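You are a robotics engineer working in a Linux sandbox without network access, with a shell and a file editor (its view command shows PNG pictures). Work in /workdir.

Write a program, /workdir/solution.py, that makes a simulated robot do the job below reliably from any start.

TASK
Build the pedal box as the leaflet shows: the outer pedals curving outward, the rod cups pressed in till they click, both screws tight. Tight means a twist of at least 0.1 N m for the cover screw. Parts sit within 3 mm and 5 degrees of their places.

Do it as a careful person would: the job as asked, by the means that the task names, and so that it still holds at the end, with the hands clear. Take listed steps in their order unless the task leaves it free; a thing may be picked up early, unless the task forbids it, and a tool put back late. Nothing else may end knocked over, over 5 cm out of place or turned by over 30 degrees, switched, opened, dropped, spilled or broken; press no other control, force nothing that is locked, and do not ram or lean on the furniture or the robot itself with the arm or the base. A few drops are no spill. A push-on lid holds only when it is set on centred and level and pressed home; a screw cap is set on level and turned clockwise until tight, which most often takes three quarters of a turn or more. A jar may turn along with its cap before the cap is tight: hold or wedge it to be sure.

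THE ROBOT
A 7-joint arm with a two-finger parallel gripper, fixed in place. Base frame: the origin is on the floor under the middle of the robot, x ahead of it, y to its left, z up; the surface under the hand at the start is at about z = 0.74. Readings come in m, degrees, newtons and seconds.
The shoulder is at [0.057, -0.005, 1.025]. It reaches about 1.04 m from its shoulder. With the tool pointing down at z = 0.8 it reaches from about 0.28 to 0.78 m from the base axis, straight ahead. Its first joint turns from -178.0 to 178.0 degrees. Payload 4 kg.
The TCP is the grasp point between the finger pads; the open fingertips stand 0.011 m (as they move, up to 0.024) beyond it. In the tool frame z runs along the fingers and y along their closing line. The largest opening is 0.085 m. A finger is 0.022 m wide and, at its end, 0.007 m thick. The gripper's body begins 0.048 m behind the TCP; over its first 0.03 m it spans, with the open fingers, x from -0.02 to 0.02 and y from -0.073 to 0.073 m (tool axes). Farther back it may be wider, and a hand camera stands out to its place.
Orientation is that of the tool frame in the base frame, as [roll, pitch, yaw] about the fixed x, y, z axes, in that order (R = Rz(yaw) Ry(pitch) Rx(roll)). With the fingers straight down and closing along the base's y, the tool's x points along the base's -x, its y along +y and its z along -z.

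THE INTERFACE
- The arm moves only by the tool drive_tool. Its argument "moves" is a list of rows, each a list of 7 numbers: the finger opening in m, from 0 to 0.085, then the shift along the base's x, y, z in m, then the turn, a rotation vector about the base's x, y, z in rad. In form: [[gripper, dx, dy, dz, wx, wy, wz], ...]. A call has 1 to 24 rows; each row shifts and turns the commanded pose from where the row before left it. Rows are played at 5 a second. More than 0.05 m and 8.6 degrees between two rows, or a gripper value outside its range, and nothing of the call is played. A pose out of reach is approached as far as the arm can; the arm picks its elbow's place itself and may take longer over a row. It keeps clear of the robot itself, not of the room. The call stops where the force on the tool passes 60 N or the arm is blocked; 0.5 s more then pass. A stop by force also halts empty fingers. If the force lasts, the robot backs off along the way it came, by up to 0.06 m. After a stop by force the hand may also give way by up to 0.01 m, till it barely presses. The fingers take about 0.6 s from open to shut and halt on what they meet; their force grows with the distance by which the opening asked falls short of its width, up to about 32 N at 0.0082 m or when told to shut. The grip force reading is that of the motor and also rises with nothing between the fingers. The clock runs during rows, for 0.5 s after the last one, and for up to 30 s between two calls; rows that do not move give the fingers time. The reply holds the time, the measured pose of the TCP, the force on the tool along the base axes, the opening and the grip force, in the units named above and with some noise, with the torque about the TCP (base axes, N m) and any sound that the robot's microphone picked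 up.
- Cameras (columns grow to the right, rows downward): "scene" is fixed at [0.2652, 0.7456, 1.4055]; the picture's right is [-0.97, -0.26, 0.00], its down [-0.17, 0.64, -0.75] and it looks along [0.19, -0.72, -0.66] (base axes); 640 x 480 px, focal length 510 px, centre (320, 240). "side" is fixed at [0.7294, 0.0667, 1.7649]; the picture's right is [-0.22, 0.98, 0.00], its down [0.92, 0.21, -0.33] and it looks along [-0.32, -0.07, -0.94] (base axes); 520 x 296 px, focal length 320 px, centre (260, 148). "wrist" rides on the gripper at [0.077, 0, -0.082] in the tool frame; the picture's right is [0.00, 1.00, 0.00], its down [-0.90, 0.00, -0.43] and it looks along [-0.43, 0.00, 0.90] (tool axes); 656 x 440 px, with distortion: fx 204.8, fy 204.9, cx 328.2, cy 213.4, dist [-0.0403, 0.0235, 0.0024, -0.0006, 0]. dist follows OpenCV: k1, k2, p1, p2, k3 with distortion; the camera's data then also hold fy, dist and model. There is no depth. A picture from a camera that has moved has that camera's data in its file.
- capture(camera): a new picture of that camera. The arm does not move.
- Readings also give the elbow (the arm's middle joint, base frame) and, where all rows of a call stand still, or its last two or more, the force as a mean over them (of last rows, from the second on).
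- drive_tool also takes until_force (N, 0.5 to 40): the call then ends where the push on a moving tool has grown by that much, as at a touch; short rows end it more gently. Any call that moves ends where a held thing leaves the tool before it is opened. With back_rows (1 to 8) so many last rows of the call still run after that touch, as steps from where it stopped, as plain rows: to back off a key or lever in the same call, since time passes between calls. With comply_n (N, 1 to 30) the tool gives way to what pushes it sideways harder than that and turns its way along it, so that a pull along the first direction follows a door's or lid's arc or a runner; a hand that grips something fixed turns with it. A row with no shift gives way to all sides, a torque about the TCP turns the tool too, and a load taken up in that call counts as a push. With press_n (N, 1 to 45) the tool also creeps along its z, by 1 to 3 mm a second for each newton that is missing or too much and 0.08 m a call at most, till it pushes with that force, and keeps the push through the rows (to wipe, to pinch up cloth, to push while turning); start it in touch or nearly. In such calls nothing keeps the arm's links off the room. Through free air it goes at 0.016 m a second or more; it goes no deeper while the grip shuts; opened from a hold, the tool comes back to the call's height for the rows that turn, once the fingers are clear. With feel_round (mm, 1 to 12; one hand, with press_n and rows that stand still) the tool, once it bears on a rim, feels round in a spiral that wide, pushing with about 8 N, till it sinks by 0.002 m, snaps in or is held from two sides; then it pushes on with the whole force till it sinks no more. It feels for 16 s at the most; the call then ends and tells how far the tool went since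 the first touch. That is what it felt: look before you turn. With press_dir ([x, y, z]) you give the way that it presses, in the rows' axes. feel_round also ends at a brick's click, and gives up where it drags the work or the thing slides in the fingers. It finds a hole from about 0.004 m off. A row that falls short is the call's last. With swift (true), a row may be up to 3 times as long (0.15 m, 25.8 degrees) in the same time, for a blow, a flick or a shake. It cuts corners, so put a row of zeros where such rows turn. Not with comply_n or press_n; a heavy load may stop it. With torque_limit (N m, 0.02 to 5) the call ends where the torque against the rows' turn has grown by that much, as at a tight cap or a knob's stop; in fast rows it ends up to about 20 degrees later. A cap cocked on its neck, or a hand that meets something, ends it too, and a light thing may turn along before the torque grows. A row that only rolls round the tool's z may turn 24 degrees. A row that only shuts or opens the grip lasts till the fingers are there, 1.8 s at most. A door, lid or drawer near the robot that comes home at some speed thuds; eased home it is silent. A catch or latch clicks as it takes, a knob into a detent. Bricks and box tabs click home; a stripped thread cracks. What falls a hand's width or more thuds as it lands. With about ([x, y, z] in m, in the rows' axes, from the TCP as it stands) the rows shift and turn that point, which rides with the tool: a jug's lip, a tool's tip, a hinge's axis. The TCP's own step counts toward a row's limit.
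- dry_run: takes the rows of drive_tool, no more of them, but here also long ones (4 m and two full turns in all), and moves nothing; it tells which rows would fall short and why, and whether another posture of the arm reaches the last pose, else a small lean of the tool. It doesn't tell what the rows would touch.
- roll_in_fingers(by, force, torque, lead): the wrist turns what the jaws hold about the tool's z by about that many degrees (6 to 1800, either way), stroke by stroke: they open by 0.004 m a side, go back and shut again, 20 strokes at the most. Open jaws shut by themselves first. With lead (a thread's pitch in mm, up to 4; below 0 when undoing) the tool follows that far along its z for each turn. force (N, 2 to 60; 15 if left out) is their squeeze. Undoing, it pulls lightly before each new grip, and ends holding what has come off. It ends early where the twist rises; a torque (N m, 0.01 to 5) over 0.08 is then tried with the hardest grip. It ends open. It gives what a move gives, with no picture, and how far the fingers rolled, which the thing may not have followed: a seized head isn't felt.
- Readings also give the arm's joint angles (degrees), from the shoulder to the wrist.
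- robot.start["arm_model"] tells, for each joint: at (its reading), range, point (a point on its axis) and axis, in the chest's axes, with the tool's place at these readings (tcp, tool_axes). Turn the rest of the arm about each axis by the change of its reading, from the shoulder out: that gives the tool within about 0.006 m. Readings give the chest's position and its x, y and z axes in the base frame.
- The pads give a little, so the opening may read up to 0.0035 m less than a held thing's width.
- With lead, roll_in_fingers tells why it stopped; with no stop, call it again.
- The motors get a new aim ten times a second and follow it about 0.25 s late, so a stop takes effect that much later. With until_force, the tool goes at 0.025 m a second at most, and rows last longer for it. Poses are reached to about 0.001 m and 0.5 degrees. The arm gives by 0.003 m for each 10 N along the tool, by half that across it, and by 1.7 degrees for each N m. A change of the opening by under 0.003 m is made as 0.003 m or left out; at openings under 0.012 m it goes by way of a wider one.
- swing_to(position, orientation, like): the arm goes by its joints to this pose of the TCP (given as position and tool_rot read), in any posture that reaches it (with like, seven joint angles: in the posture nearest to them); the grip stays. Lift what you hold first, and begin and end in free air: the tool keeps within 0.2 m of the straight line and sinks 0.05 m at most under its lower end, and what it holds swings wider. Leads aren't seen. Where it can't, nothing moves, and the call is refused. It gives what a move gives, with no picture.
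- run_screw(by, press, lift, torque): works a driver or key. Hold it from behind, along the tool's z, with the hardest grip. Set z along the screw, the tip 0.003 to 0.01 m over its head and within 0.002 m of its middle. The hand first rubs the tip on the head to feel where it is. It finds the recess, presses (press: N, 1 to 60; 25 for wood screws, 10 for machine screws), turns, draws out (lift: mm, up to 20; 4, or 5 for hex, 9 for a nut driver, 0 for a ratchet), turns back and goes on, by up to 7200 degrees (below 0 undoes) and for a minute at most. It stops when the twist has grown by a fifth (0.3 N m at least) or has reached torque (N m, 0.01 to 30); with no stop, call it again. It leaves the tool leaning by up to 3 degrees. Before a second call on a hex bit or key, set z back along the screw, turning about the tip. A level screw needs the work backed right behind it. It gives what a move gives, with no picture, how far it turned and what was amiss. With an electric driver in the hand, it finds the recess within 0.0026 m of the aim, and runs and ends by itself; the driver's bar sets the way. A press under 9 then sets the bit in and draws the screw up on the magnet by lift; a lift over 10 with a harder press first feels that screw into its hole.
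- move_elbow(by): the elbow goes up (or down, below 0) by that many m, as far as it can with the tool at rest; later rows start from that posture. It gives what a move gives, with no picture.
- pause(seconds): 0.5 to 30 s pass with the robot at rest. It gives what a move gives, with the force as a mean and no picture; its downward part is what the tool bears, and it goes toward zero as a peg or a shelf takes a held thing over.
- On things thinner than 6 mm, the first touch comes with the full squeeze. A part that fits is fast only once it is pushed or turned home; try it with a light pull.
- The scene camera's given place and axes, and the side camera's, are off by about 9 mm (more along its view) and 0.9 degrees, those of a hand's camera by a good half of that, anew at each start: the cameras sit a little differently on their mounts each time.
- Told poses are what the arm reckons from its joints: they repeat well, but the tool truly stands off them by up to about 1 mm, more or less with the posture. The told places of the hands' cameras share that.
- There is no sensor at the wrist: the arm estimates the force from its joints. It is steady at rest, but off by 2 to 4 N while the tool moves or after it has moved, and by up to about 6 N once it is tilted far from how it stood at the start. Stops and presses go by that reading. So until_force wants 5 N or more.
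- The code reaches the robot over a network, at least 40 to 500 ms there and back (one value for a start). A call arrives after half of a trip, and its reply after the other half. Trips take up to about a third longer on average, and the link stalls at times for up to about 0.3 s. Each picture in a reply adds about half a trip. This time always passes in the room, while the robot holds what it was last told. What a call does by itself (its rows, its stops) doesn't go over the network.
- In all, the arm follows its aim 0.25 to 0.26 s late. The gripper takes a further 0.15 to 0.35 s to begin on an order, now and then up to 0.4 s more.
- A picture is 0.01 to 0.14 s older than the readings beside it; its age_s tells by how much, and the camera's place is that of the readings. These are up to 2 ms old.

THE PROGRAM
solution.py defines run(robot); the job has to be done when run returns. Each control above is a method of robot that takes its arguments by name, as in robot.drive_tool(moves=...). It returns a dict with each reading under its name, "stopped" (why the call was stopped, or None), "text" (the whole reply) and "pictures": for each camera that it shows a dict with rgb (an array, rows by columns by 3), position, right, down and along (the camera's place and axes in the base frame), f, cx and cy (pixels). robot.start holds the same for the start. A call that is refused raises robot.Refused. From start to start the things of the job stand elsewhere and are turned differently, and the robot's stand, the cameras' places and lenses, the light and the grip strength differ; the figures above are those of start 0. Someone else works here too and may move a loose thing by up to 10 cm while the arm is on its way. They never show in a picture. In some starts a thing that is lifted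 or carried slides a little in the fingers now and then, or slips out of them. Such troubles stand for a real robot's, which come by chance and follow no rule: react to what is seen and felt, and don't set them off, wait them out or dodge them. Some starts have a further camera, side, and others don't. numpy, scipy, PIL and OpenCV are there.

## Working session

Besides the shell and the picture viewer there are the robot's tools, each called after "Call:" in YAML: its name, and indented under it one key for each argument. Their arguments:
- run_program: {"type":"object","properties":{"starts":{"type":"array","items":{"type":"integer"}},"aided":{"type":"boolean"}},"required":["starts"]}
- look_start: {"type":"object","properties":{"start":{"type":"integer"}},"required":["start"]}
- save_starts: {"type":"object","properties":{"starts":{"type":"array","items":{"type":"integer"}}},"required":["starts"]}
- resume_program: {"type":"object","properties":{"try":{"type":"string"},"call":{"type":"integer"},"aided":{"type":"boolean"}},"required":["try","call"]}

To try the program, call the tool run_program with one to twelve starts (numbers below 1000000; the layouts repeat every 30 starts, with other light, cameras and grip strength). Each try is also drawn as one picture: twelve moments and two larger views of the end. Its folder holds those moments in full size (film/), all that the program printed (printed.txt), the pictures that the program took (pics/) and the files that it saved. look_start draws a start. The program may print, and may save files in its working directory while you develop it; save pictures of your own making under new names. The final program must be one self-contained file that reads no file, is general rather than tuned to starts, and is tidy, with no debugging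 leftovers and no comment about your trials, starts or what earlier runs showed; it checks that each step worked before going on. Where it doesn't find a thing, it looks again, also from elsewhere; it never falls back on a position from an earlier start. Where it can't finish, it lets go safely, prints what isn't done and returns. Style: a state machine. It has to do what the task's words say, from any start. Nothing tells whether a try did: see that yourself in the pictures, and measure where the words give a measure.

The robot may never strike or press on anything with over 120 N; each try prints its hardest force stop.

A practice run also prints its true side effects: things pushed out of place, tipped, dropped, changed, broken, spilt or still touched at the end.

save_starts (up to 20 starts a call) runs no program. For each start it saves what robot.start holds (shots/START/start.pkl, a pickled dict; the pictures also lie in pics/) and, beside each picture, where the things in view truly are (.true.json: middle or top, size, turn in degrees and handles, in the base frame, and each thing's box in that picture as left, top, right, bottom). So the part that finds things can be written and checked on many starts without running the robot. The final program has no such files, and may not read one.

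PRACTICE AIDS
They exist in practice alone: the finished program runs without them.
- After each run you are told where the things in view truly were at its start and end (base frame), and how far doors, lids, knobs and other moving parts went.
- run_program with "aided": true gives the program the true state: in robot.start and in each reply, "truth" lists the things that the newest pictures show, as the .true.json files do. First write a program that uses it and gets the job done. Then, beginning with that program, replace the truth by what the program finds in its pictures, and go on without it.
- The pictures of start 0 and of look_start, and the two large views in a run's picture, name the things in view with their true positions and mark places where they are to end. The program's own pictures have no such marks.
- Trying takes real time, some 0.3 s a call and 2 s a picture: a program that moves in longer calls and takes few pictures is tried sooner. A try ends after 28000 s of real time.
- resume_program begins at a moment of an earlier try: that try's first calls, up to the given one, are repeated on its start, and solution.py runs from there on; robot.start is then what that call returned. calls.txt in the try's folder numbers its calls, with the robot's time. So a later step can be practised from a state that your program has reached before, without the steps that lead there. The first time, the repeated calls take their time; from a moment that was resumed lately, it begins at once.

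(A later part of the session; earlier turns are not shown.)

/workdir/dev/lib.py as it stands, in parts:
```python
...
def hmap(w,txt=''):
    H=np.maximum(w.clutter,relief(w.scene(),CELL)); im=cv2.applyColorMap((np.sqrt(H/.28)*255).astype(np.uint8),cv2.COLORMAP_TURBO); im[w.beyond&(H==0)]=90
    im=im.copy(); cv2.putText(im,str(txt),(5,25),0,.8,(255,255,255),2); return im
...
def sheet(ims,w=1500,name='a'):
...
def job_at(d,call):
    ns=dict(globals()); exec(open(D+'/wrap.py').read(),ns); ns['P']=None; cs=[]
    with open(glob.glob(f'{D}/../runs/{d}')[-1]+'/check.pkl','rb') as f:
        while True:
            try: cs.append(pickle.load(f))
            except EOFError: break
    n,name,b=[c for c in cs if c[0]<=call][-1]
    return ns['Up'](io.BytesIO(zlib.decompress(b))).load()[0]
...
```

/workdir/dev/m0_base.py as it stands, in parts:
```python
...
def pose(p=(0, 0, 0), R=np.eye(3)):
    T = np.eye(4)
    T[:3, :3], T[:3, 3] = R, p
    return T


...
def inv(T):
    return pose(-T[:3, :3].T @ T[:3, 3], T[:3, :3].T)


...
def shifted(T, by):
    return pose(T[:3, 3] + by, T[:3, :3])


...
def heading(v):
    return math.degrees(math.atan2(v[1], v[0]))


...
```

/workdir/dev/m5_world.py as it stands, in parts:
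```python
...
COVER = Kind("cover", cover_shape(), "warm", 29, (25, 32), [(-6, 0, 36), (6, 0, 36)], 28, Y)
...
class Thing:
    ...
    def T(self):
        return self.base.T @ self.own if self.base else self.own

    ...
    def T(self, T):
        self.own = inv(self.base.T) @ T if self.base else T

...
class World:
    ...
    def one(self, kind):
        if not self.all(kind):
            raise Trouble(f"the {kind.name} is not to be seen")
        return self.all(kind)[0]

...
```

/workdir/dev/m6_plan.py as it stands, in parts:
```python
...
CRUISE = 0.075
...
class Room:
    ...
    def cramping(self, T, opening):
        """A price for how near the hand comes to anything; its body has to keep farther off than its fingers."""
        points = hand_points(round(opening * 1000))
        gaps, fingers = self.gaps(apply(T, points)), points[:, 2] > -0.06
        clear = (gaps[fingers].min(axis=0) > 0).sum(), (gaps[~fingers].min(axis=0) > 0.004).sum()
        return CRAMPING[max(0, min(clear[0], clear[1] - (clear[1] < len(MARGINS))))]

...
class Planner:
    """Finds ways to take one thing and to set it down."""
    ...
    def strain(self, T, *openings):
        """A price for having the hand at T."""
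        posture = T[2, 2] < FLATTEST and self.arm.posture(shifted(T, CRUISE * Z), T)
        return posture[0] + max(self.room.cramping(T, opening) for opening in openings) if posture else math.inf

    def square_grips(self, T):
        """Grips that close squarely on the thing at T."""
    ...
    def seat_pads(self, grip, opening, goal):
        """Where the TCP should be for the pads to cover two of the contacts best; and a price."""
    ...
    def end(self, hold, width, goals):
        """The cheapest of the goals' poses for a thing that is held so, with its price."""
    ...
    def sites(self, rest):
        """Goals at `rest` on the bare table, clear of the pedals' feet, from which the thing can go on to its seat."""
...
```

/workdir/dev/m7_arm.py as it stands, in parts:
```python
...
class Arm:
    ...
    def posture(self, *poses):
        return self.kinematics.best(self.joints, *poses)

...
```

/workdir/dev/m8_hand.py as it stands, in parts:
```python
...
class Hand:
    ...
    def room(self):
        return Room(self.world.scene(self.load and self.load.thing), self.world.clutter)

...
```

Call:
run_program:
  starts: [130,137,140,141,142,143,144,145]
  aided: true

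```text
start 130: the program ran to its end; ended at 2181 s after 943 calls; force stops 0; side effects: none; picture: runs/035_start130/film.png
truly, at the start (base frame, m): pedal box middle [0.471, 0.107, 0.772], turned 172.0 degrees; felt buffer middle [0.649, 0.043, 0.749], turned 154.0 degrees; soft pedal middle [0.476, 0.507, 0.748], turned -102.0 degrees; felt buffer middle [0.548, -0.208, 0.749], turned -11.0 degrees; sostenuto pedal middle [0.455, 0.328, 0.747], turned -89.0 degrees; felt buffer middle [0.669, -0.052, 0.749], turned 179.0 degrees; sustain pedal middle [0.469, 0.411, 0.748], turned -90.0 degrees; pedal box cover middle [0.494, -0.072, 0.768], turned 3.0 degrees; rod cup middle [0.724, -0.026, 0.749], turned -175.0 degrees; rod cup middle [0.384, 0.371, 0.749], turned -70.0 degrees; rod cup middle [0.398, 0.238, 0.749], turned 46.0 degrees; cover screw middle [0.638, 0.327, 0.744], turned 162.0 degrees; cover screw middle [0.459, 0.231, 0.744], turned -171.0 degrees; parts block middle [0.658, 0.18, 0.751], turned -90.0 degrees; black plug middle [0.392, -0.261, 0.747], turned 0.0 degrees; red plug middle [0.47, -0.273, 0.747], turned 0.0 degrees
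truly, at the end (base frame, m): pedal box middle [0.471, 0.106, 0.772], turned 172.0 degrees; felt buffer middle [0.547, 0.141, 0.759], turned 116.0 degrees; soft pedal middle [0.552, 0.146, 0.775], turned 173.0 degrees; felt buffer middle [0.478, 0.151, 0.759], turned 100.0 degrees; sostenuto pedal middle [0.478, 0.157, 0.775], turned 173.0 degrees; sustain pedal middle [0.404, 0.167, 0.775], turned 172.0 degrees; pedal box cover middle [0.474, 0.126, 0.824], turned -8.0 degrees; rod cup middle [0.533, 0.041, 0.786], turned -63.0 degrees; rod cup middle [0.464, 0.051, 0.786], turned 170.0 degrees; rod cup middle [0.395, 0.061, 0.786], turned -97.0 degrees; cover screw middle [0.359, 0.142, 0.803], turned -137.0 degrees; cover screw middle [0.589, 0.109, 0.803], turned 8.0 degrees; cross screwdriver middle [0.685, 0.401, 0.755], turned 89.0 degrees; parts block middle [0.658, 0.18, 0.751], turned -90.0 degrees; leaflet middle [0.868, 0.187, 0.873], turned -85.0 degrees; hammer head middle [0.608, 0.639, 0.778], turned -180.0 degrees
The pedal box is built.

start 137: the program ran to its end; ended at 1742 s after 998 calls; force stops 0; side effects: none; picture: runs/035_start137/film.png
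truly, at the start (base frame, m): pedal box middle [0.514, 0.255, 0.772], turned 180.0 degrees; felt buffer middle [0.768, 0.181, 0.749], turned 59.0 degrees; soft pedal middle [0.538, 0.563, 0.748], turned -83.0 degrees; felt buffer middle [0.774, -0.025, 0.749], turned -49.0 degrees; sostenuto pedal middle [0.491, 0.377, 0.747], turned -91.0 degrees; felt buffer middle [0.648, 0.133, 0.749], turned -134.0 degrees; sustain pedal middle [0.519, 0.461, 0.748], turned -90.0 degrees; pedal box cover middle [0.579, -0.003, 0.768], turned -176.0 degrees; rod cup middle [0.581, 0.446, 0.751], turned -77.0 degrees; rod cup middle [0.475, 0.34, 0.753], turned -161.0 degrees; rod cup middle [0.582, 0.135, 0.749], turned 90.0 degrees; cover screw middle [0.542, 0.135, 0.744], turned -14.0 degrees; cover screw middle [0.635, 0.399, 0.744], turned 152.0 degrees
truly, at the end (base frame, m): pedal box middle [0.514, 0.255, 0.772], turned 180.0 degrees; felt buffer middle [0.444, 0.3, 0.759], turned -16.0 degrees; soft pedal middle [0.589, 0.306, 0.775], turned -180.0 degrees; felt buffer middle [0.514, 0.3, 0.759], turned -95.0 degrees; sostenuto pedal middle [0.514, 0.307, 0.775], turned 180.0 degrees; felt buffer middle [0.584, 0.3, 0.759], turned 166.0 degrees; sustain pedal middle [0.44, 0.307, 0.775], turned 179.0 degrees; pedal box cover middle [0.514, 0.275, 0.824], turned 180.0 degrees; rod cup middle [0.584, 0.199, 0.786], turned 138.0 degrees; rod cup middle [0.444, 0.2, 0.786], turned -84.0 degrees; cross screwdriver middle [0.704, 0.482, 0.755], turned 92.0 degrees; parts block middle [0.708, 0.23, 0.751], turned -90.0 degrees; hammer head middle [0.658, 0.689, 0.778], turned -180.0 degrees; leaflet middle [0.919, 0.23, 0.873], turned -92.0 degrees; hammer head middle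 [0.614, 0.689, 0.778], turned 180.0 degrees; hammer head middle [0.57, 0.689, 0.778], turned -180.0 degrees
fit_pedal: the sustain pedal has slipped out of the fingers
The pedal box is built.

start 140: the program ran to its end; ended at 2074 s after 1096 calls; force stops 0; side effects: none; picture: runs/035_start140/film.png
truly, at the start (base frame, m): pedal box middle [0.461, 0.263, 0.772], turned -179.0 degrees; felt buffer middle [0.599, 0.129, 0.749], turned 144.0 degrees; soft pedal middle [0.473, 0.561, 0.748], turned -101.0 degrees; felt buffer middle [0.774, -0.029, 0.749], turned -45.0 degrees; sostenuto pedal middle [0.455, 0.376, 0.747], turned -90.0 degrees; felt buffer middle [0.734, -0.092, 0.749], turned -94.0 degrees; sustain pedal middle [0.469, 0.461, 0.748], turned -90.0 degrees; pedal box cover middle [0.463, -0.003, 0.768], turned -96.0 degrees; rod cup middle [0.396, 0.458, 0.764], turned 173.0 degrees; rod cup middle [0.695, 0.179, 0.749], turned -32.0 degrees; rod cup middle [0.696, 0.053, 0.749], turned 176.0 degrees; cover screw middle [0.68, 0.365, 0.744], turned -141.0 degrees; cover screw middle [0.667, -0.054, 0.744], turned -76.0 degrees; red plug middle [0.47, -0.223, 0.747], turned 0.0 degrees; yellow plug middle [0.509, -0.229, 0.747], turned 0.0 degrees; blue plug middle [0.431, -0.251, 0.747], turned 0.0 degrees
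truly, at the end (base frame, m): pedal box middle [0.461, 0.263, 0.772], turned -179.0 degrees; felt buffer middle [0.461, 0.308, 0.759], turned -168.0 degrees; soft pedal middle [0.535, 0.316, 0.775], turned -178.0 degrees; felt buffer middle [0.391, 0.307, 0.759], turned -74.0 degrees; sostenuto pedal middle [0.46, 0.314, 0.775], turned -178.0 degrees; felt buffer middle [0.53, 0.309, 0.759], turned 147.0 degrees; sustain pedal middle [0.385, 0.312, 0.775], turned -179.0 degrees; pedal box cover middle [0.461, 0.283, 0.824], turned 1.0 degrees; rod cup middle [0.393, 0.205, 0.786], turned -84.0 degrees; rod cup middle [0.534, 0.209, 0.786], turned -50.0 degrees; rod cup middle [0.463, 0.207, 0.786], turned -34.0 degrees; cover screw middle [0.345, 0.28, 0.803], turned 56.0 degrees; cross screwdriver middle [0.672, 0.501, 0.755], turned 68.0 degrees; parts block middle [0.658, 0.23, 0.751], turned -90.0 degrees; hammer head middle [0.608, 0.689, 0.778], turned -180.0 degrees; hammer head middle [0.564, 0.689, 0.778], turned 180.0 degrees
fit_pedal: the hand was stopped short of its aim (stopped in row 15: the force on the tool changed by as much as was asked; the commanded pose now lies on the row's line, as far along as the tool got)
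The pedal box is built.

start 141: the program ran to its end; ended at 1723 s after 950 calls; force stops 0; side effects: none; picture: runs/035_start141/film.png
truly, at the start (base frame, m): pedal box middle [0.535, 0.13, 0.772], turned -90.0 degrees; felt buffer middle [0.638, -0.075, 0.749], turned -178.0 degrees; soft pedal middle [0.482, 0.442, 0.748], turned -85.0 degrees; felt buffer middle [0.621, -0.181, 0.749], turned 66.0 degrees; sostenuto pedal middle [0.491, 0.302, 0.747], turned -90.0 degrees; felt buffer middle [0.746, -0.15, 0.749], turned 96.0 degrees; sustain pedal middle [0.469, 0.361, 0.748], turned -90.0 degrees; pedal box cover middle [0.446, -0.143, 0.768], turned -142.0 degrees; rod cup middle [0.415, 0.03, 0.749], turned -179.0 degrees; rod cup middle [0.375, 0.209, 0.749], turned -62.0 degrees; rod cup middle [0.432, 0.07, 0.749], turned -27.0 degrees; cover screw middle [0.405, 0.121, 0.744], turned -157.0 degrees; cover screw middle [0.638, -0.131, 0.744], turned -17.0 degrees; red plug middle [0.47, -0.323, 0.747], turned 0.0 degrees; black plug middle [0.392, -0.311, 0.747], turned 0.0 degrees; yellow plug middle [0.509, -0.329, 0.747], turned 0.0 degrees
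truly, at the end (base frame, m): pedal box middle [0.535, 0.13, 0.772], turned -90.0 degrees; felt buffer middle [0.49, 0.13, 0.759], turned -147.0 degrees; soft pedal middle [0.484, 0.205, 0.775], turned -90.0 degrees; felt buffer middle [0.491, 0.2, 0.759], turned 155.0 degrees; sostenuto pedal middle [0.484, 0.131, 0.775], turned -91.0 degrees; felt buffer middle [0.49, 0.06, 0.759], turned -101.0 degrees; sustain pedal middle [0.484, 0.055, 0.775], turned -91.0 degrees; pedal box cover middle [0.515, 0.13, 0.824], turned -90.0 degrees; rod cup middle [0.591, 0.059, 0.786], turned -51.0 degrees; rod cup middle [0.591, 0.199, 0.786], turned -51.0 degrees; rod cup middle [0.591, 0.13, 0.786], turned -52.0 degrees; cross screwdriver middle [0.654, 0.411, 0.755], turned 89.0 degrees; parts block middle [0.658, 0.13, 0.751], turned -90.0 degrees; hammer head middle [0.608, 0.588, 0.778], turned -180.0 degrees; hammer head middle [0.564, 0.588, 0.778], turned 180.0 degrees; hammer head middle [0.52, 0.588, 0.778], turned 180.0 degrees
The pedal box is built.

start 142: the program ran to its end; ended at 4284 s after 2531 calls; force stops 0; side effects: none; picture: runs/035_start142/film.png
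truly, at the start (base frame, m): pedal box middle [0.635, 0.08, 0.772], turned -90.0 degrees; felt buffer middle [0.852, -0.114, 0.749], turned -77.0 degrees; soft pedal middle [0.596, 0.399, 0.748], turned -98.0 degrees; felt buffer middle [0.62, -0.301, 0.749], turned 149.0 degrees; sostenuto pedal middle [0.591, 0.252, 0.747], turned -90.0 degrees; felt buffer middle [0.845, -0.186, 0.749], turned 63.0 degrees; sustain pedal middle [0.565, 0.338, 0.748], turned -98.0 degrees; pedal box cover middle [0.659, -0.154, 0.768], turned -3.0 degrees; rod cup middle [0.723, 0.139, 0.749], turned -5.0 degrees; rod cup middle [0.686, 0.353, 0.75], turned -54.0 degrees; rod cup middle [0.601, 0.368, 0.749], turned 1.0 degrees; cover screw middle [0.479, -0.1, 0.744], turned -174.0 degrees; cover screw middle [0.47, 0.12, 0.744], turned 167.0 degrees
truly, at the end (base frame, m): pedal box middle [0.635, 0.08, 0.772], turned -90.0 degrees; felt buffer middle [0.59, 0.011, 0.759], turned -27.0 degrees; soft pedal middle [0.584, 0.155, 0.775], turned -89.0 degrees; felt buffer middle [0.59, 0.15, 0.759], turned -46.0 degrees; sostenuto pedal middle [0.584, 0.08, 0.775], turned -90.0 degrees; felt buffer middle [0.59, 0.08, 0.759], turned 67.0 degrees; sustain pedal middle [0.584, 0.004, 0.775], turned -90.0 degrees; pedal box cover middle [0.615, 0.08, 0.824], turned 90.0 degrees; rod cup middle [0.691, 0.009, 0.786], turned -125.0 degrees; rod cup middle [0.691, 0.151, 0.786], turned -80.0 degrees; rod cup middle [0.691, 0.08, 0.786], turned 172.0 degrees; cover screw middle [0.615, 0.196, 0.803], turned -60.0 degrees; cover screw middle [0.615, -0.036, 0.803], turned 10.0 degrees; parts block middle [0.758, 0.08, 0.751], turned -90.0 degrees; cross screwdriver middle [0.651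, 0.422, 0.761], turned -93.0 degrees
fit_pedal: the rod cup has slipped out of the fingers
tighten: the arm was stopped on its way (the held thing left the tool; the commanded pose is now the measured one)
tighten: the screwdriver is not to be seen
tighten: the screwdriver is not to be seen
tighten: the screwdriver is not to be seen
tighten: the screwdriver is not to be seen
tighten: the screwdriver is not to be seen
tighten: the screwdriver is not to be seen
tighten: the screwdriver is not to be seen
tighten: the screwdriver is not to be seen
tighten: the screwdriver is not to be seen
tighten: the screwdriver is not to be seen
tighten: the screwdriver is not to be seen
tighten: the screwdriver is not to be seen
Not done: 1 screws to tighten, 1 screwdriver to put back

start 143: the program ran to its end; ended at 2003 s after 1059 calls; force stops 0; side effects: none; picture: runs/035_start143/film.png
truly, at the start (base frame, m): pedal box middle [0.536, 0.175, 0.772], turned -91.0 degrees; felt buffer middle [0.806, -0.019, 0.749], turned 102.0 degrees; soft pedal middle [0.453, 0.509, 0.748], turned -109.0 degrees; felt buffer middle [0.488, 0.002, 0.749], turned 78.0 degrees; sostenuto pedal middle [0.491, 0.352, 0.747], turned -90.0 degrees; felt buffer middle [0.713, -0.129, 0.749], turned 49.0 degrees; sustain pedal middle [0.469, 0.411, 0.748], turned -90.0 degrees; pedal box cover middle [0.381, 0.085, 0.768], turned -89.0 degrees; rod cup middle [0.616, -0.038, 0.749], turned -154.0 degrees; rod cup middle [0.718, 0.306, 0.749], turned 29.0 degrees; rod cup middle [0.43, 0.492, 0.753], turned -135.0 degrees; cover screw middle [0.418, -0.123, 0.744], turned 176.0 degrees; cover screw middle [0.566, -0.069, 0.744], turned -137.0 degrees; black plug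 middle [0.392, -0.261, 0.747], turned 0.0 degrees; red plug middle [0.47, -0.273, 0.747], turned 0.0 degrees; yellow plug middle [0.509, -0.279, 0.747], turned 0.0 degrees
truly, at the end (base frame, m): pedal box middle [0.536, 0.176, 0.772], turned -92.0 degrees; felt buffer middle [0.489, 0.108, 0.759], turned 99.0 degrees; soft pedal middle [0.487, 0.252, 0.775], turned -92.0 degrees; felt buffer middle [0.493, 0.247, 0.759], turned -178.0 degrees; sostenuto pedal middle [0.484, 0.177, 0.775], turned -92.0 degrees; felt buffer middle [0.49, 0.177, 0.759], turned 122.0 degrees; sustain pedal middle [0.482, 0.102, 0.775], turned -92.0 degrees; pedal box cover middle [0.516, 0.176, 0.824], turned -92.0 degrees; rod cup middle [0.591, 0.174, 0.786], turned -70.0 degrees; rod cup middle [0.594, 0.242, 0.786], turned -72.0 degrees; rod cup middle [0.589, 0.104, 0.786], turned -40.0 degrees; cover screw middle [0.519, 0.292, 0.803], turned -105.0 degrees; cross screwdriver middle [0.669, 0.443, 0.755], turned 98.0 degrees; parts block middle [0.658, 0.18, 0.751], turned -90.0 degrees; leaflet middle [0.873, 0.239, 0.873], turned -90.0 degrees; hammer head middle [0.608, 0.638, 0.778], turned -180.0 degrees
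fit_pedal: the fingers did not close on the cover
The pedal box is built.

start 144: the program ran to its end; ended at 2170 s after 1004 calls; force stops 0; side effects: none; picture: runs/035_start144/film.png
truly, at the start (base frame, m): pedal box middle [0.585, 0.024, 0.772], turned -90.0 degrees; felt buffer middle [0.815, -0.31, 0.749], turned 104.0 degrees; soft pedal middle [0.533, 0.386, 0.748], turned -88.0 degrees; felt buffer middle [0.699, -0.166, 0.749], turned -40.0 degrees; sostenuto pedal middle [0.555, 0.196, 0.747], turned -88.0 degrees; felt buffer middle [0.529, -0.327, 0.749], turned 24.0 degrees; sustain pedal middle [0.514, 0.291, 0.748], turned -92.0 degrees; pedal box cover middle [0.532, -0.205, 0.768], turned 0.0 degrees; rod cup middle [0.467, -0.01, 0.749], turned 156.0 degrees; rod cup middle [0.681, 0.244, 0.749], turned 17.0 degrees; rod cup middle [0.746, 0.095, 0.749], turned -101.0 degrees; cover screw middle [0.753, -0.155, 0.744], turned -2.0 degrees; black plug middle [0.442, -0.411, 0.747], turned 0.0 degrees; white plug middle [0.402, -0.441, 0.747], turned 0.0 degrees; red plug middle [0.52, -0.423, 0.747], turned 0.0 degrees; blue plug middle [0.481, -0.451, 0.747], turned 0.0 degrees
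truly, at the end (base frame, m): pedal box middle [0.585, 0.024, 0.772], turned -90.0 degrees; felt buffer middle [0.54, -0.046, 0.759], turned 49.0 degrees; soft pedal middle [0.534, 0.099, 0.775], turned -90.0 degrees; felt buffer middle [0.541, 0.094, 0.759], turned -114.0 degrees; sostenuto pedal middle [0.534, 0.024, 0.775], turned -90.0 degrees; felt buffer middle [0.54, 0.024, 0.759], turned 143.0 degrees; sustain pedal middle [0.534, -0.051, 0.775], turned -89.0 degrees; pedal box cover middle [0.565, 0.024, 0.824], turned 90.0 degrees; rod cup middle [0.641, -0.044, 0.786], turned 111.0 degrees; rod cup middle [0.641, 0.095, 0.786], turned -102.0 degrees; rod cup middle [0.641, 0.023, 0.786], turned -122.0 degrees; cross screwdriver middle [0.721, 0.287, 0.755], turned 87.0 degrees; parts block middle [0.708, 0.03, 0.751], turned -90.0 degrees; leaflet middle [0.905, 0.03, 0.873], turned -97.0 degrees; hammer head middle [0.658, 0.489, 0.778], turned -180.0 degrees; hammer head middle [0.614, 0.489, 0.778], turned 180.0 degrees
The pedal box is built.

start 145: the program ran to its end; ended at 2630 s after 1504 calls; force stops 0; side effects: none; picture: runs/035_start145/film.png
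truly, at the start (base frame, m): pedal box middle [0.424, 0.006, 0.772], turned 3.0 degrees; felt buffer middle [0.403, 0.141, 0.749], turned -94.0 degrees; soft pedal middle [0.45, 0.387, 0.748], turned -89.0 degrees; felt buffer middle [0.664, 0.103, 0.749], turned -67.0 degrees; sostenuto pedal middle [0.426, 0.243, 0.747], turned -93.0 degrees; felt buffer middle [0.684, -0.169, 0.749], turned -106.0 degrees; sustain pedal middle [0.409, 0.316, 0.748], turned -90.0 degrees; pedal box cover middle [0.444, -0.201, 0.768], turned 5.0 degrees; rod cup middle [0.528, 0.402, 0.753], turned 125.0 degrees; rod cup middle [0.488, 0.428, 0.749], turned -124.0 degrees; rod cup middle [0.419, 0.116, 0.749], turned -66.0 degrees; cover screw middle [0.49, 0.17, 0.744], turned 103.0 degrees; cover screw middle [0.446, 0.169, 0.744], turned -155.0 degrees; parts block middle [0.608, 0.08, 0.751], turned -90.0 degrees
truly, at the end (base frame, m): pedal box middle [0.424, 0.004, 0.772], turned 2.0 degrees; felt buffer middle [0.355, -0.044, 0.759], turned -137.0 degrees; soft pedal middle [0.35, -0.049, 0.775], turned 1.0 degrees; felt buffer middle [0.425, -0.041, 0.759], turned -46.0 degrees; sostenuto pedal middle [0.426, -0.047, 0.775], turned 3.0 degrees; sustain pedal middle [0.502, -0.044, 0.775], turned 2.0 degrees; pedal box cover middle [0.424, -0.016, 0.824], turned 2.0 degrees; rod cup middle [0.492, 0.063, 0.786], turned -113.0 degrees; rod cup middle [0.421, 0.06, 0.786], turned -79.0 degrees; rod cup middle [0.353, 0.058, 0.786], turned 39.0 degrees; cross screwdriver middle [0.633, 0.306, 0.755], turned 96.0 degrees; parts block middle [0.608, 0.08, 0.751], turned -90.0 degrees; leaflet middle [0.826, 0.072, 0.873], turned -92.0 degrees; hammer head middle [0.558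, 0.539, 0.778], turned -180.0 degrees; hammer head middle [0.514, 0.539, 0.778], turned 180.0 degrees; hammer head middle [0.47, 0.539, 0.778], turned -180.0 degrees
nudge: the cover is not where it was seen
fit_pedal: the cover has slipped out of the fingers
fit_pedal: the arm was stopped on its way (the held thing left the tool; the commanded pose is now the measured one)
fit_cup: the rod cup has slipped out of the fingers
The pedal box is built.
```

```bash
cd /workdir/dev; python fin.py '035*'; for s in 130 145; do echo == $s; grep -n -B3 -A6 -E 'DRAG|nudge' ../runs/035_start$s/trace.txt | head -40; done; echo == 142;  grep -n -B12 -A12 -m1 'TROUBLE the arm was stopped' ../runs/035_start142/trace.txt; echo == 140; grep -B8 -A3 TROUBLE ../runs/035_start140/trace.txt;  echo == 143; grep -B8 -A3 TROUBLE ../runs/035_start143/trace.txt
```

```text
start130 [1,1,0]+1/0 [0,0,0]+1/0 [-1,0,0]+0/0 sight 2 twists 8 [[136], [31, 0]] probes 23 cpu ['108']
start137 [1,1,0]+0/0 [0,0,0]+0/0 [-1,0,0]-1/0 sight 2 twists 6 [[38, 0], [0, 29]] probes 23 cpu ['125']
start140 [1,0,0]+1/0 [0,0,0]+1/0 [0,1,0]+0/0 sight 3 twists 11 [[0, 41], [37, 0]] probes 28 cpu ['132']
start141 [1,1,0]+0/0 [-1,1,0]-1/0 [-1,0,0]-1/0 sight 2 twists 9 [[32, 0], [0, 19]] probes 24 cpu ['121']
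start142 [1,0,0]+1/0 [0,0,0]+0/0 [1,0,0]+0/0 sight 2 twists 8 [[0, 37]] probes 27 cpu ['370']
start143 [1,0,0]+0/0 [1,-1,0]+0/0 [0,0,0]+0/0 sight 2 twists 9 [[35, 0], [0, 37]] probes 25 cpu ['127']
start144 [0,1,0]+0/0 [0,1,0]+0/0 [-1,1,0]+1/0 sight 2 twists 10 [[43], [340]] probes 30 cpu ['115']
start145 [0,1,0]-1/0 [0,0,0]+1/0 [1,1,0]+0/0 sight 2 twists 9 [[0, 36], [28, 0]] probes 26 cpu ['190']
== 130
== 145
36-[210 332s]   lower -1.4 (280,-29,0) F[-1.7, 0.4, 3.7]
37-[223 350s]   confirm True moved[0.3, 0.1, 0.0] up1.00 err[0, 0, 0] tilt0
38-[229 359s]   lower 0.4 (255,0,0) F[-0.4, 1.3, 2.7]
39:[234 366s]   DRAG cover True err[7, 4, 0] tilt0
40-[234 366s] == survey
41-[291 446s] stock missing [] cpu 85
42-[301 468s]   confirm True moved[-0.0, 0.1, 0.0] up1.00 err[-1, 0, 0] tilt0
43-[308 477s]   lower 0.4 (15,0,0) F[-1.9, 2.0, 2.4]
44:[313 484s]   DRAG cover True err[23, 1, 0] tilt0
45-[313 484s] == survey
46-[374 576s] stock missing [] cpu 97
47-[388 603s]   confirm False moved[0.0, 0.0, 0.0] up1.00 err[-44, -8, 0] tilt0
48-[388 603s] TROUBLE the cover is not where it was seen
49-[388 603s] == recover
50-[389 605s] == survey
--
58-[529 820s] stock missing [] cpu 121
59-[541 848s]   confirm True moved[-0.3, -0.0, 0.0] up1.00 err[0, 1, 0] tilt0
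60-[548 858s]   lower 0.3 (15,0,0) F[-2.2, 0.7, 3.5]
61:[553 866s]   DRAG cover True err[27, 2, 0] tilt0
62-[553 866s] == survey
63-[613 956s] stock missing [] cpu 134
64-[613 956s] TAKE cover at [0.442, -0.197, 0.768] (4,0,0) c0/4
65-[623 982s]   confirm True moved[-0.3, 0.1, 0.0] up1.00 err[0, 1, 0] tilt0
66-[636 1006s]   load 0.76 d[0.4, -0.0, 0.7] r[0.1, 0.1, -0.2] err[0, 0, 0] tilt0
67-[636 1006s]   took (184,0,0) w27.9 c1
== 142
203-[1044 1904s]   tip d[0.2, -0.1, -0.4]
204-[1046 1905s]   head 1.0 d[0.8, -0.9, -0.0] err[0, -1, 0] tilt0
205-[1051 1912s]   lower -0.2 (320,36,0) F[0.8, -1.3, 2.5]
206-[1053 1917s]    stop: stopped in row 12: the torque grew by the amount asked; the commanded pose is now the measured one
207-[1053 1917s]   twist True 30 dz-1.2 M0.17 F[-1.2, -0.1, 2.3]
208-[1056 1922s]    stop: stopped in row 5: the torque grew by the amount asked; the commanded pose is now the measured one
209-[1056 1922s]   twist True 12 dz0.2 M0.03 F[0.7, 0.4, 3.6]
210-[1059 1927s]    stop: stopped in row 4: the torque grew by the amount asked; the commanded pose is now the measured one
211-[1059 1927s]   twist True 5 dz0.1 M0.06 F[0.1, 1.0, 3.1]
212-[1061 1932s]   twist False 13 dz-0.1 M0.65 F[-1.3, 1.2, 10.1]
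213-[1066 1937s]   TIGHT [-60.0, 47.0] -> [-60.0, 10.0]
214-[1072 1946s]    stop: the held thing left the tool; the commanded pose is now the measured one
215:[1072 1946s] TROUBLE the arm was stopped on its way (the held thing left the tool; the commanded pose is now the measured one)
216-[1072 1946s] == recover
217-[1073 1947s] == survey
218-[1132 2029s] stock missing ['screwdriver'] cpu 144
219-[1193 2127s] stock missing ['screwdriver'] cpu 154
220-[1193 2127s] TROUBLE the screwdriver is not to be seen
221-[1193 2127s] == recover
222-[1194 2138s] == survey
223-[1254 2226s] stock missing ['screwdriver'] cpu 165
224-[1314 2324s] stock missing ['screwdriver'] cpu 175
225-[1314 2324s] TROUBLE the screwdriver is not to be seen
226-[1314 2324s] == recover
227-[1315 2334s] == survey
== 140
[261 424s]   took (179,0,12) w18.5 c8
[269 436s]   load 0.62 d[1.3, -0.2, 0.3] r[-0.0, 0.2, -0.4] err[0, -1, 0] tilt4
[269 436s]   box 0.61 moved[0.1, -0.0] err[0, 0, 0] tilt0
[272 439s]   load 0.58 d[-0.4, 0.0, 0.1] r[-0.0, 0.0, 0.2] err[0, -1, 0] tilt3
[276 448s]   lower 0.2 (91,-2,0) F[-1.1, -1.3, -4.1]
[284 456s]   sits 0.7 d[0.6, -0.5, -0.4] err[-1, 2, -1] tilt0
[284 456s] TAKE soft pedal at [0.475, 0.56, 0.747] (169,0,0) c0/2
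[294 470s]   confirm True moved[-0.4, 0.4, 0.0] up1.00 err[-2, 0, -1] tilt0
[297 478s] TROUBLE the hand was stopped short of its aim (stopped in row 15: the force on the tool changed by as much as was asked; the commanded pose now lies on the row's line, as far along as the tool got)
[297 478s] == recover
[298 480s] == survey
[356 569s] stock missing [] cpu 91
== 143
[195 330s]   took (165,-10,0) w18.0 c1
[201 338s]   load 0.76 d[-0.0, 0.0, 0.9] r[0.0, -2.6, -0.0] err[0, 0, -2] tilt1
[201 338s]   box 0.67 moved[0.1, -0.2] err[0, 0, 0] tilt0
[206 345s]   load 0.76 d[-0.1, -0.0, 0.4] r[-0.0, -1.7, 0.0] err[-1, -1, -2] tilt4
[210 352s]   lower -1.5 (179,-16,0) F[0.9, 1.4, 2.5]
[218 362s]   sits 0.82 d[-0.8, 0.0, -0.8] err[0, 0, -1] tilt0
[218 362s] TAKE cover at [0.38, 0.086, 0.768] (91,0,0) c1/6
[227 376s]   confirm True moved[5.3, 2.9, 0.0] up1.00 err[0, -48, 0] tilt0
[234 389s] TROUBLE the fingers did not close on the cover
[234 389s] == recover
[235 391s] == survey
[293 482s] stock missing [] cpu 84
```

View /workdir/runs/035_start142/film.png

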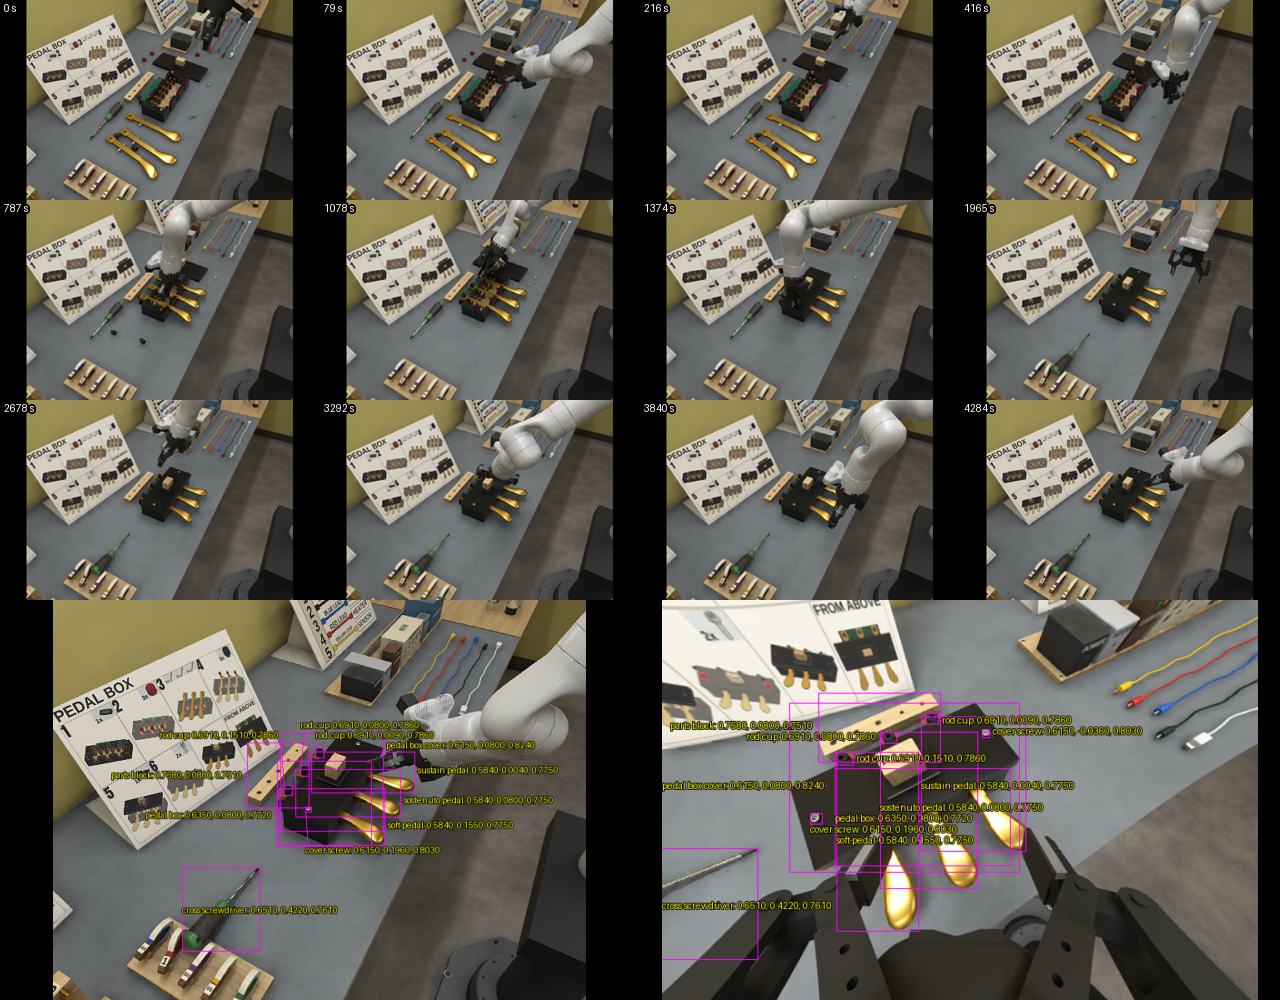

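```bash
cd /workdir/dev; sed -n 1,36p ../runs/035_start145/trace.txt | cut -c1-110; sed -n 48,58p ../runs/035_start145/trace.txt | cut -c1-110; sed -n 67,85p ../runs/035_start145/trace.txt | cut -c1-110; cat > v.py <<'E'
from lib import *
ims=[]
for n in (211,292,375,530,614):
    j=job_at('035_start145',n); w=j.world; c=w.one(COVER); p=Planner(w,j.arm,c); g=p.sites(COVER.rest); print(n,len(g), c.middle)
    ims.append(hmap(w,n))
sheet(ims,1650)
E
python v.py
```

```text
[0 0s] == survey
[56 79s] stock missing [] cpu 52
[56 79s] TAKE felt at [0.403, 0.141, 0.749] (120,0,0) c2/6
[66 122s]   confirm True moved[-0.2, 0.3, 0.0] up1.00 err[0, 0, 0] tilt0
[76 140s]   load 0.33 d[0.0, 0.0, 0.0] r[0.0, 0.0, 0.0] err[-1, 0, -1] tilt1
[76 140s]   took (120,0,0) w18.3 c2
[82 147s]   load 0.32 d[0.0, 0.0, 0.0] r[0.0, 0.0, 0.0] err[0, 0, 0] tilt1
[82 147s]   box 0.49 moved[0.0, 0.1] err[-1, 0, 0] tilt0
[85 150s]   load 0.39 d[-0.6, -0.0, -0.2] r[0.0, -0.4, 0.0] err[1, 0, 0] tilt1
[89 157s]   lower 0.1 (78,-1,0) F[-1.3, 1.6, 0.4]
[97 166s]   sits 0.9 d[0.2, -1.0, -1.3] err[0, 0, -1] tilt0
[97 166s] TAKE felt at [0.664, 0.103, 0.749] (60,0,0) c2/2
[107 181s]   confirm True moved[-0.4, -0.2, 0.0] up1.00 err[-1, 0, 0] tilt0
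[116 196s]   load 0.41 d[-0.7, -0.0, -0.0] r[0.0, -0.3, -0.0] err[0, 2, -1] tilt1
[116 196s]   took (60,0,0) w18.3 c2
[123 205s]   load 0.5 d[-0.1, 0.0, -0.0] r[-0.0, -0.3, 0.0] err[-1, 1, 0] tilt2
[123 205s]   box 0.5 moved[0.2, -0.3] err[0, 1, 0] tilt0
[126 208s]   load 0.47 d[0.0, 0.0, 0.0] r[0.0, 0.0, 0.0] err[-1, 2, -1] tilt2
[130 215s]   lower -0.8 (92,0,0) F[-1.8, 2.1, 1.6]
[138 224s]   sits 0.84 d[0.5, -0.3, -1.3] err[0, 0, -1] tilt0
[138 224s] TAKE felt at [0.683, -0.169, 0.749] (30,10,0) c2/5
[149 239s]   confirm True moved[-0.1, -0.2, 0.0] up1.00 err[-1, 0, 0] tilt0
[158 256s]   load 0.28 d[0.0, 0.0, 0.0] r[0.0, 0.0, 0.0] err[0, 1, 1] tilt1
[158 256s]   took (30,10,0) w17.7 c1
[165 264s]   load 0.33 d[0.0, 0.0, 0.0] r[0.0, 0.0, 0.0] err[0, 0, 1] tilt1
[165 264s]   box 0.47 moved[-0.1, 0.4] err[-1, 1, 0] tilt0
[168 267s]   load 0.3 d[0.0, 0.0, 0.0] r[0.0, 0.0, 0.0] err[-1, 1, 1] tilt1
[172 274s]   lower 0.9 (93,10,0) F[-1.7, 0.5, 2.8]
[180 282s]   sits 0.81 d[-0.3, -0.2, -0.7] err[0, 0, -1] tilt0
[180 282s] TAKE rod cup at [0.528, 0.402, 0.753] (244,-10,17) c16/4
[190 298s]   confirm True moved[0.2, -0.0, -1.8] up-0.46 err[0, 0, -1] tilt116
[199 314s]   load 0.52 d[-0.4, 0.0, 0.3] r[0.0, -0.6, -0.1] err[-1, 0, -1] tilt116
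[199 314s]   took (243,0,6) w12.0 c22
[199 314s]  down at [0.392, 0.176, 0.749]
[206 325s]   load 0.5 d[-0.6, 0.2, 0.0] r[0.0, -0.7, -0.1] err[0, 0, -1] tilt88
[210 332s]   lower -1.4 (280,-29,0) F[-1.7, 0.4, 3.7]
[388 603s] TROUBLE the cover is not where it was seen
[388 603s] == recover
[389 605s] == survey
[450 692s] stock missing [] cpu 109
[450 692s] TAKE cover at [0.469, -0.197, 0.768] (4,0,0) c0/4
[460 717s]   confirm True moved[-0.2, 0.0, 0.0] up1.00 err[0, 0, 0] tilt0
[468 729s]    stop: stopped in row 5: the held thing left the tool; the commanded pose is now the measured one
[468 729s] TROUBLE the cover has slipped out of the fingers
[468 729s] == recover
[469 730s] == survey
[529 820s] stock missing [] cpu 121
[636 1006s]   took (184,0,0) w27.9 c1
[636 1006s]  down at [0.672, -0.2, 0.74]
[642 1014s]   load 0.72 d[0.0, 0.0, 0.0] r[0.0, 0.0, 0.0] err[0, 0, -1] tilt1
[646 1022s]   lower -0.3 (160,0,0) F[-0.7, 0.7, 0.7]
[648 1025s] TAKE sustain pedal at [0.411, 0.316, 0.747] (180,0,0) c0/2
[658 1038s]   confirm True moved[-0.1, -0.1, 0.0] up1.00 err[-2, -1, -1] tilt0
[667 1051s]   load 0.62 d[0.8, 0.0, 0.2] r[-0.0, -0.4, -0.2] err[-1, 0, 0] tilt0
[667 1051s]   took (180,0,0) w18.0 c0
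[675 1065s]   load 0.53 d[1.6, -0.1, 0.7] r[-0.1, -1.8, 0.1] err[0, 1, 2] tilt1
[675 1065s]   box 0.47 moved[0.1, 0.1] err[-1, 1, 0] tilt0
[678 1068s]   load 0.64 d[0.2, -0.1, 0.3] r[-0.1, -0.3, 0.0] err[-1, 1, 2] tilt0
[686 1080s]   lower 1.8 (273,-3,0) F[-1.0, 3.3, -1.3]
[694 1089s]   sits 0.7 d[1.7, -0.5, -0.1] err[1, -1, 0] tilt0
[694 1089s] TAKE middle pedal at [0.428, 0.243, 0.747] (177,0,0) c1/2
[705 1108s]   confirm True moved[-0.2, -0.1, 0.0] up1.00 err[-2, 0, 0] tilt0
[714 1121s]   load 0.58 d[0.9, 0.0, 0.1] r[0.0, -0.4, -0.1] err[-1, 0, 0] tilt0
[714 1121s]   took (177,0,0) w18.0 c0
[715 1122s]    stop: the held thing left the tool; the commanded pose is now the measured one
[715 1122s] TROUBLE the arm was stopped on its way (the held thing left the tool; the commanded pose is now th
211 30 [ 0.4441 -0.2009  0.7678]
292 0 [ 0.4363 -0.2047  0.7678]
375 12 [ 0.4246 -0.2047  0.7678]
530 20 [ 0.4694 -0.1962  0.7678]
614 48 [ 0.4419 -0.1973  0.7678]
```

View /workdir/tmp/a.png

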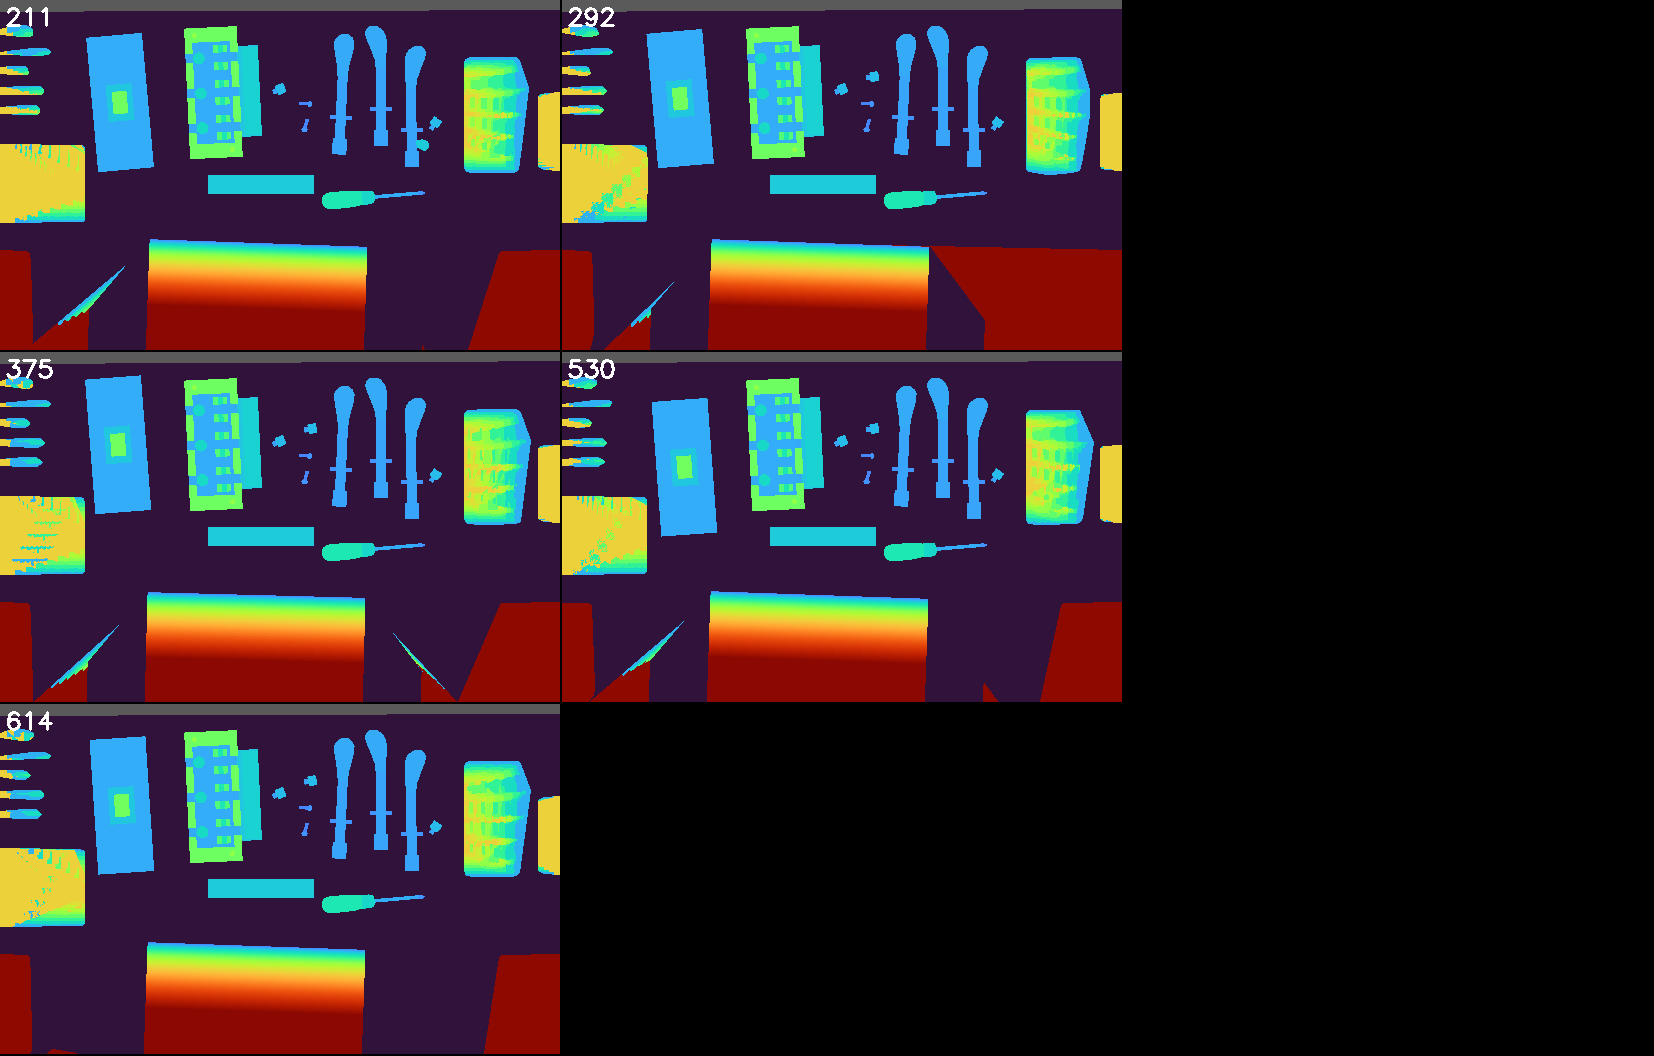

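```bash
cd /workdir/dev; cat > v.py <<'E'
from lib import *
for n in (211,375,530,614):
    j=job_at('035_start145',n); w=j.world; c=w.one(COVER); p=Planner(w,j.arm,c); goals=p.sites(COVER.rest); print(n,[(g.T[:2,3].round(3).tolist(),round(heading(g.T[:3,0])),round(g.price,1), round(g.T[2,2])) for g in goals[::2]][:8])
    for g in p.square_grips(c.T):
        place,sh=p.seat_pads(g,.039,goals[0]); T=pose(place,g.R); st=p.strain(T,.039,.029)
        print(' ',round(heading(g.R[:,1])-90),round(sh,1),st,p.room.cramping(T,.039),p.end(inv(T)@g.held,g.width,goals)[0], j.arm.posture(shifted(T,CRUISE*Z),T))
E
python v.py
```

```text
211 [([0.784, 0.376], 0, np.float64(10.0), 1), ([0.784, 0.384], 20, np.float64(10.3), 1), ([0.688, 0.432], 100, np.float64(8.6), 1), ([0.704, 0.448], 110, np.float64(8.3), 1), ([0.72, 0.456], 120, np.float64(8.9), 1), ([0.752, 0.448], 140, np.float64(9.0), 1), ([0.744, 0.456], 160, np.float64(8.8), 1), ([0.784, 0.392], 170, np.float64(10.6), 1)]
  -175 0.2 0.24750566188991893 0 inf (0.24750566188991893, array([-27.5791,  28.8535,   0.    , 104.0813,  -0.    ,  47.0652,  32.7023]))
  5 0.2 0.20249433811008108 0 inf (0.20249433811008108, array([ -27.5791,   28.8535,    0.    ,  104.0813,   -0.    ,   47.0652, -147.2977]))
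375 [([0.696, 0.432], 100, np.float64(8.5), 1), ([0.696, 0.432], 110, np.float64(8.6), 1), ([0.712, 0.48], 120, np.float64(9.8), 1), ([0.696, 0.432], -80, np.float64(8.5), 1), ([0.696, 0.432], -70, np.float64(8.6), 1), ([0.712, 0.48], -60, np.float64(9.8), 1)]
  -176 0.2 0.4355019568263507 0 inf (0.4355019568263507, array([-43.5068,  28.4673, -19.9808, 107.0066,  12.9268,  46.7256,  21.2559]))
  4 0.2 0.22350000000000003 0 inf (0.22350000000000003, array([ -29.28  ,   27.2894,   -0.    ,  107.0066,    0.    ,   45.7041, -146.3041]))
530 [([0.688, 0.432], 100, np.float64(8.6), 1), ([0.704, 0.448], 110, np.float64(8.2), 1), ([0.72, 0.456], 120, np.float64(8.9), 1), ([0.728, 0.432], 140, np.float64(9.0), 1), ([0.744, 0.456], 160, np.float64(8.8), 1), ([0.688, 0.432], -80, np.float64(8.6), 1), ([0.704, 0.448], -70, np.float64(8.2), 1), ([0.72, 0.456], -60, np.float64(9.1), 1)]
  -176 0.2 0.4308982648833568 0 inf (0.4308982648833568, array([-25.5711,  30.9795,  -0.    , 100.0455,   0.    ,  48.9749,  29.7593]))
  4 0.2 0.21453966812048128 0 inf (0.21453966812048128, array([ -25.5711,   30.9795,   -0.    ,  100.0455,    0.    ,   48.9749, -150.2407]))
614 [([0.784, 0.376], 0, np.float64(9.7), 1), ([0.784, 0.368], 10, np.float64(9.8), 1), ([0.784, 0.376], 20, np.float64(10.2), 1), ([0.696, 0.432], 100, np.float64(8.4), 1), ([0.704, 0.448], 110, np.float64(8.3), 1), ([0.72, 0.456], 120, np.float64(8.9), 1), ([0.744, 0.44], 140, np.float64(8.7), 1), ([0.736, -0.232], 150, np.float64(6.2), 1)]
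  -176 0.2 0.4208539614104164 0 4.168283071630076 (0.4208539614104164, array([-27.281 ,  28.4826,   0.    , 104.7784,  -0.    ,  46.739 ,  31.0416]))
  4 0.2 0.21675 0 4.168283071630076 (0.21675, array([ -27.281 ,   28.4826,    0.    ,  104.7784,   -0.    ,   46.739 , -148.9584]))
```

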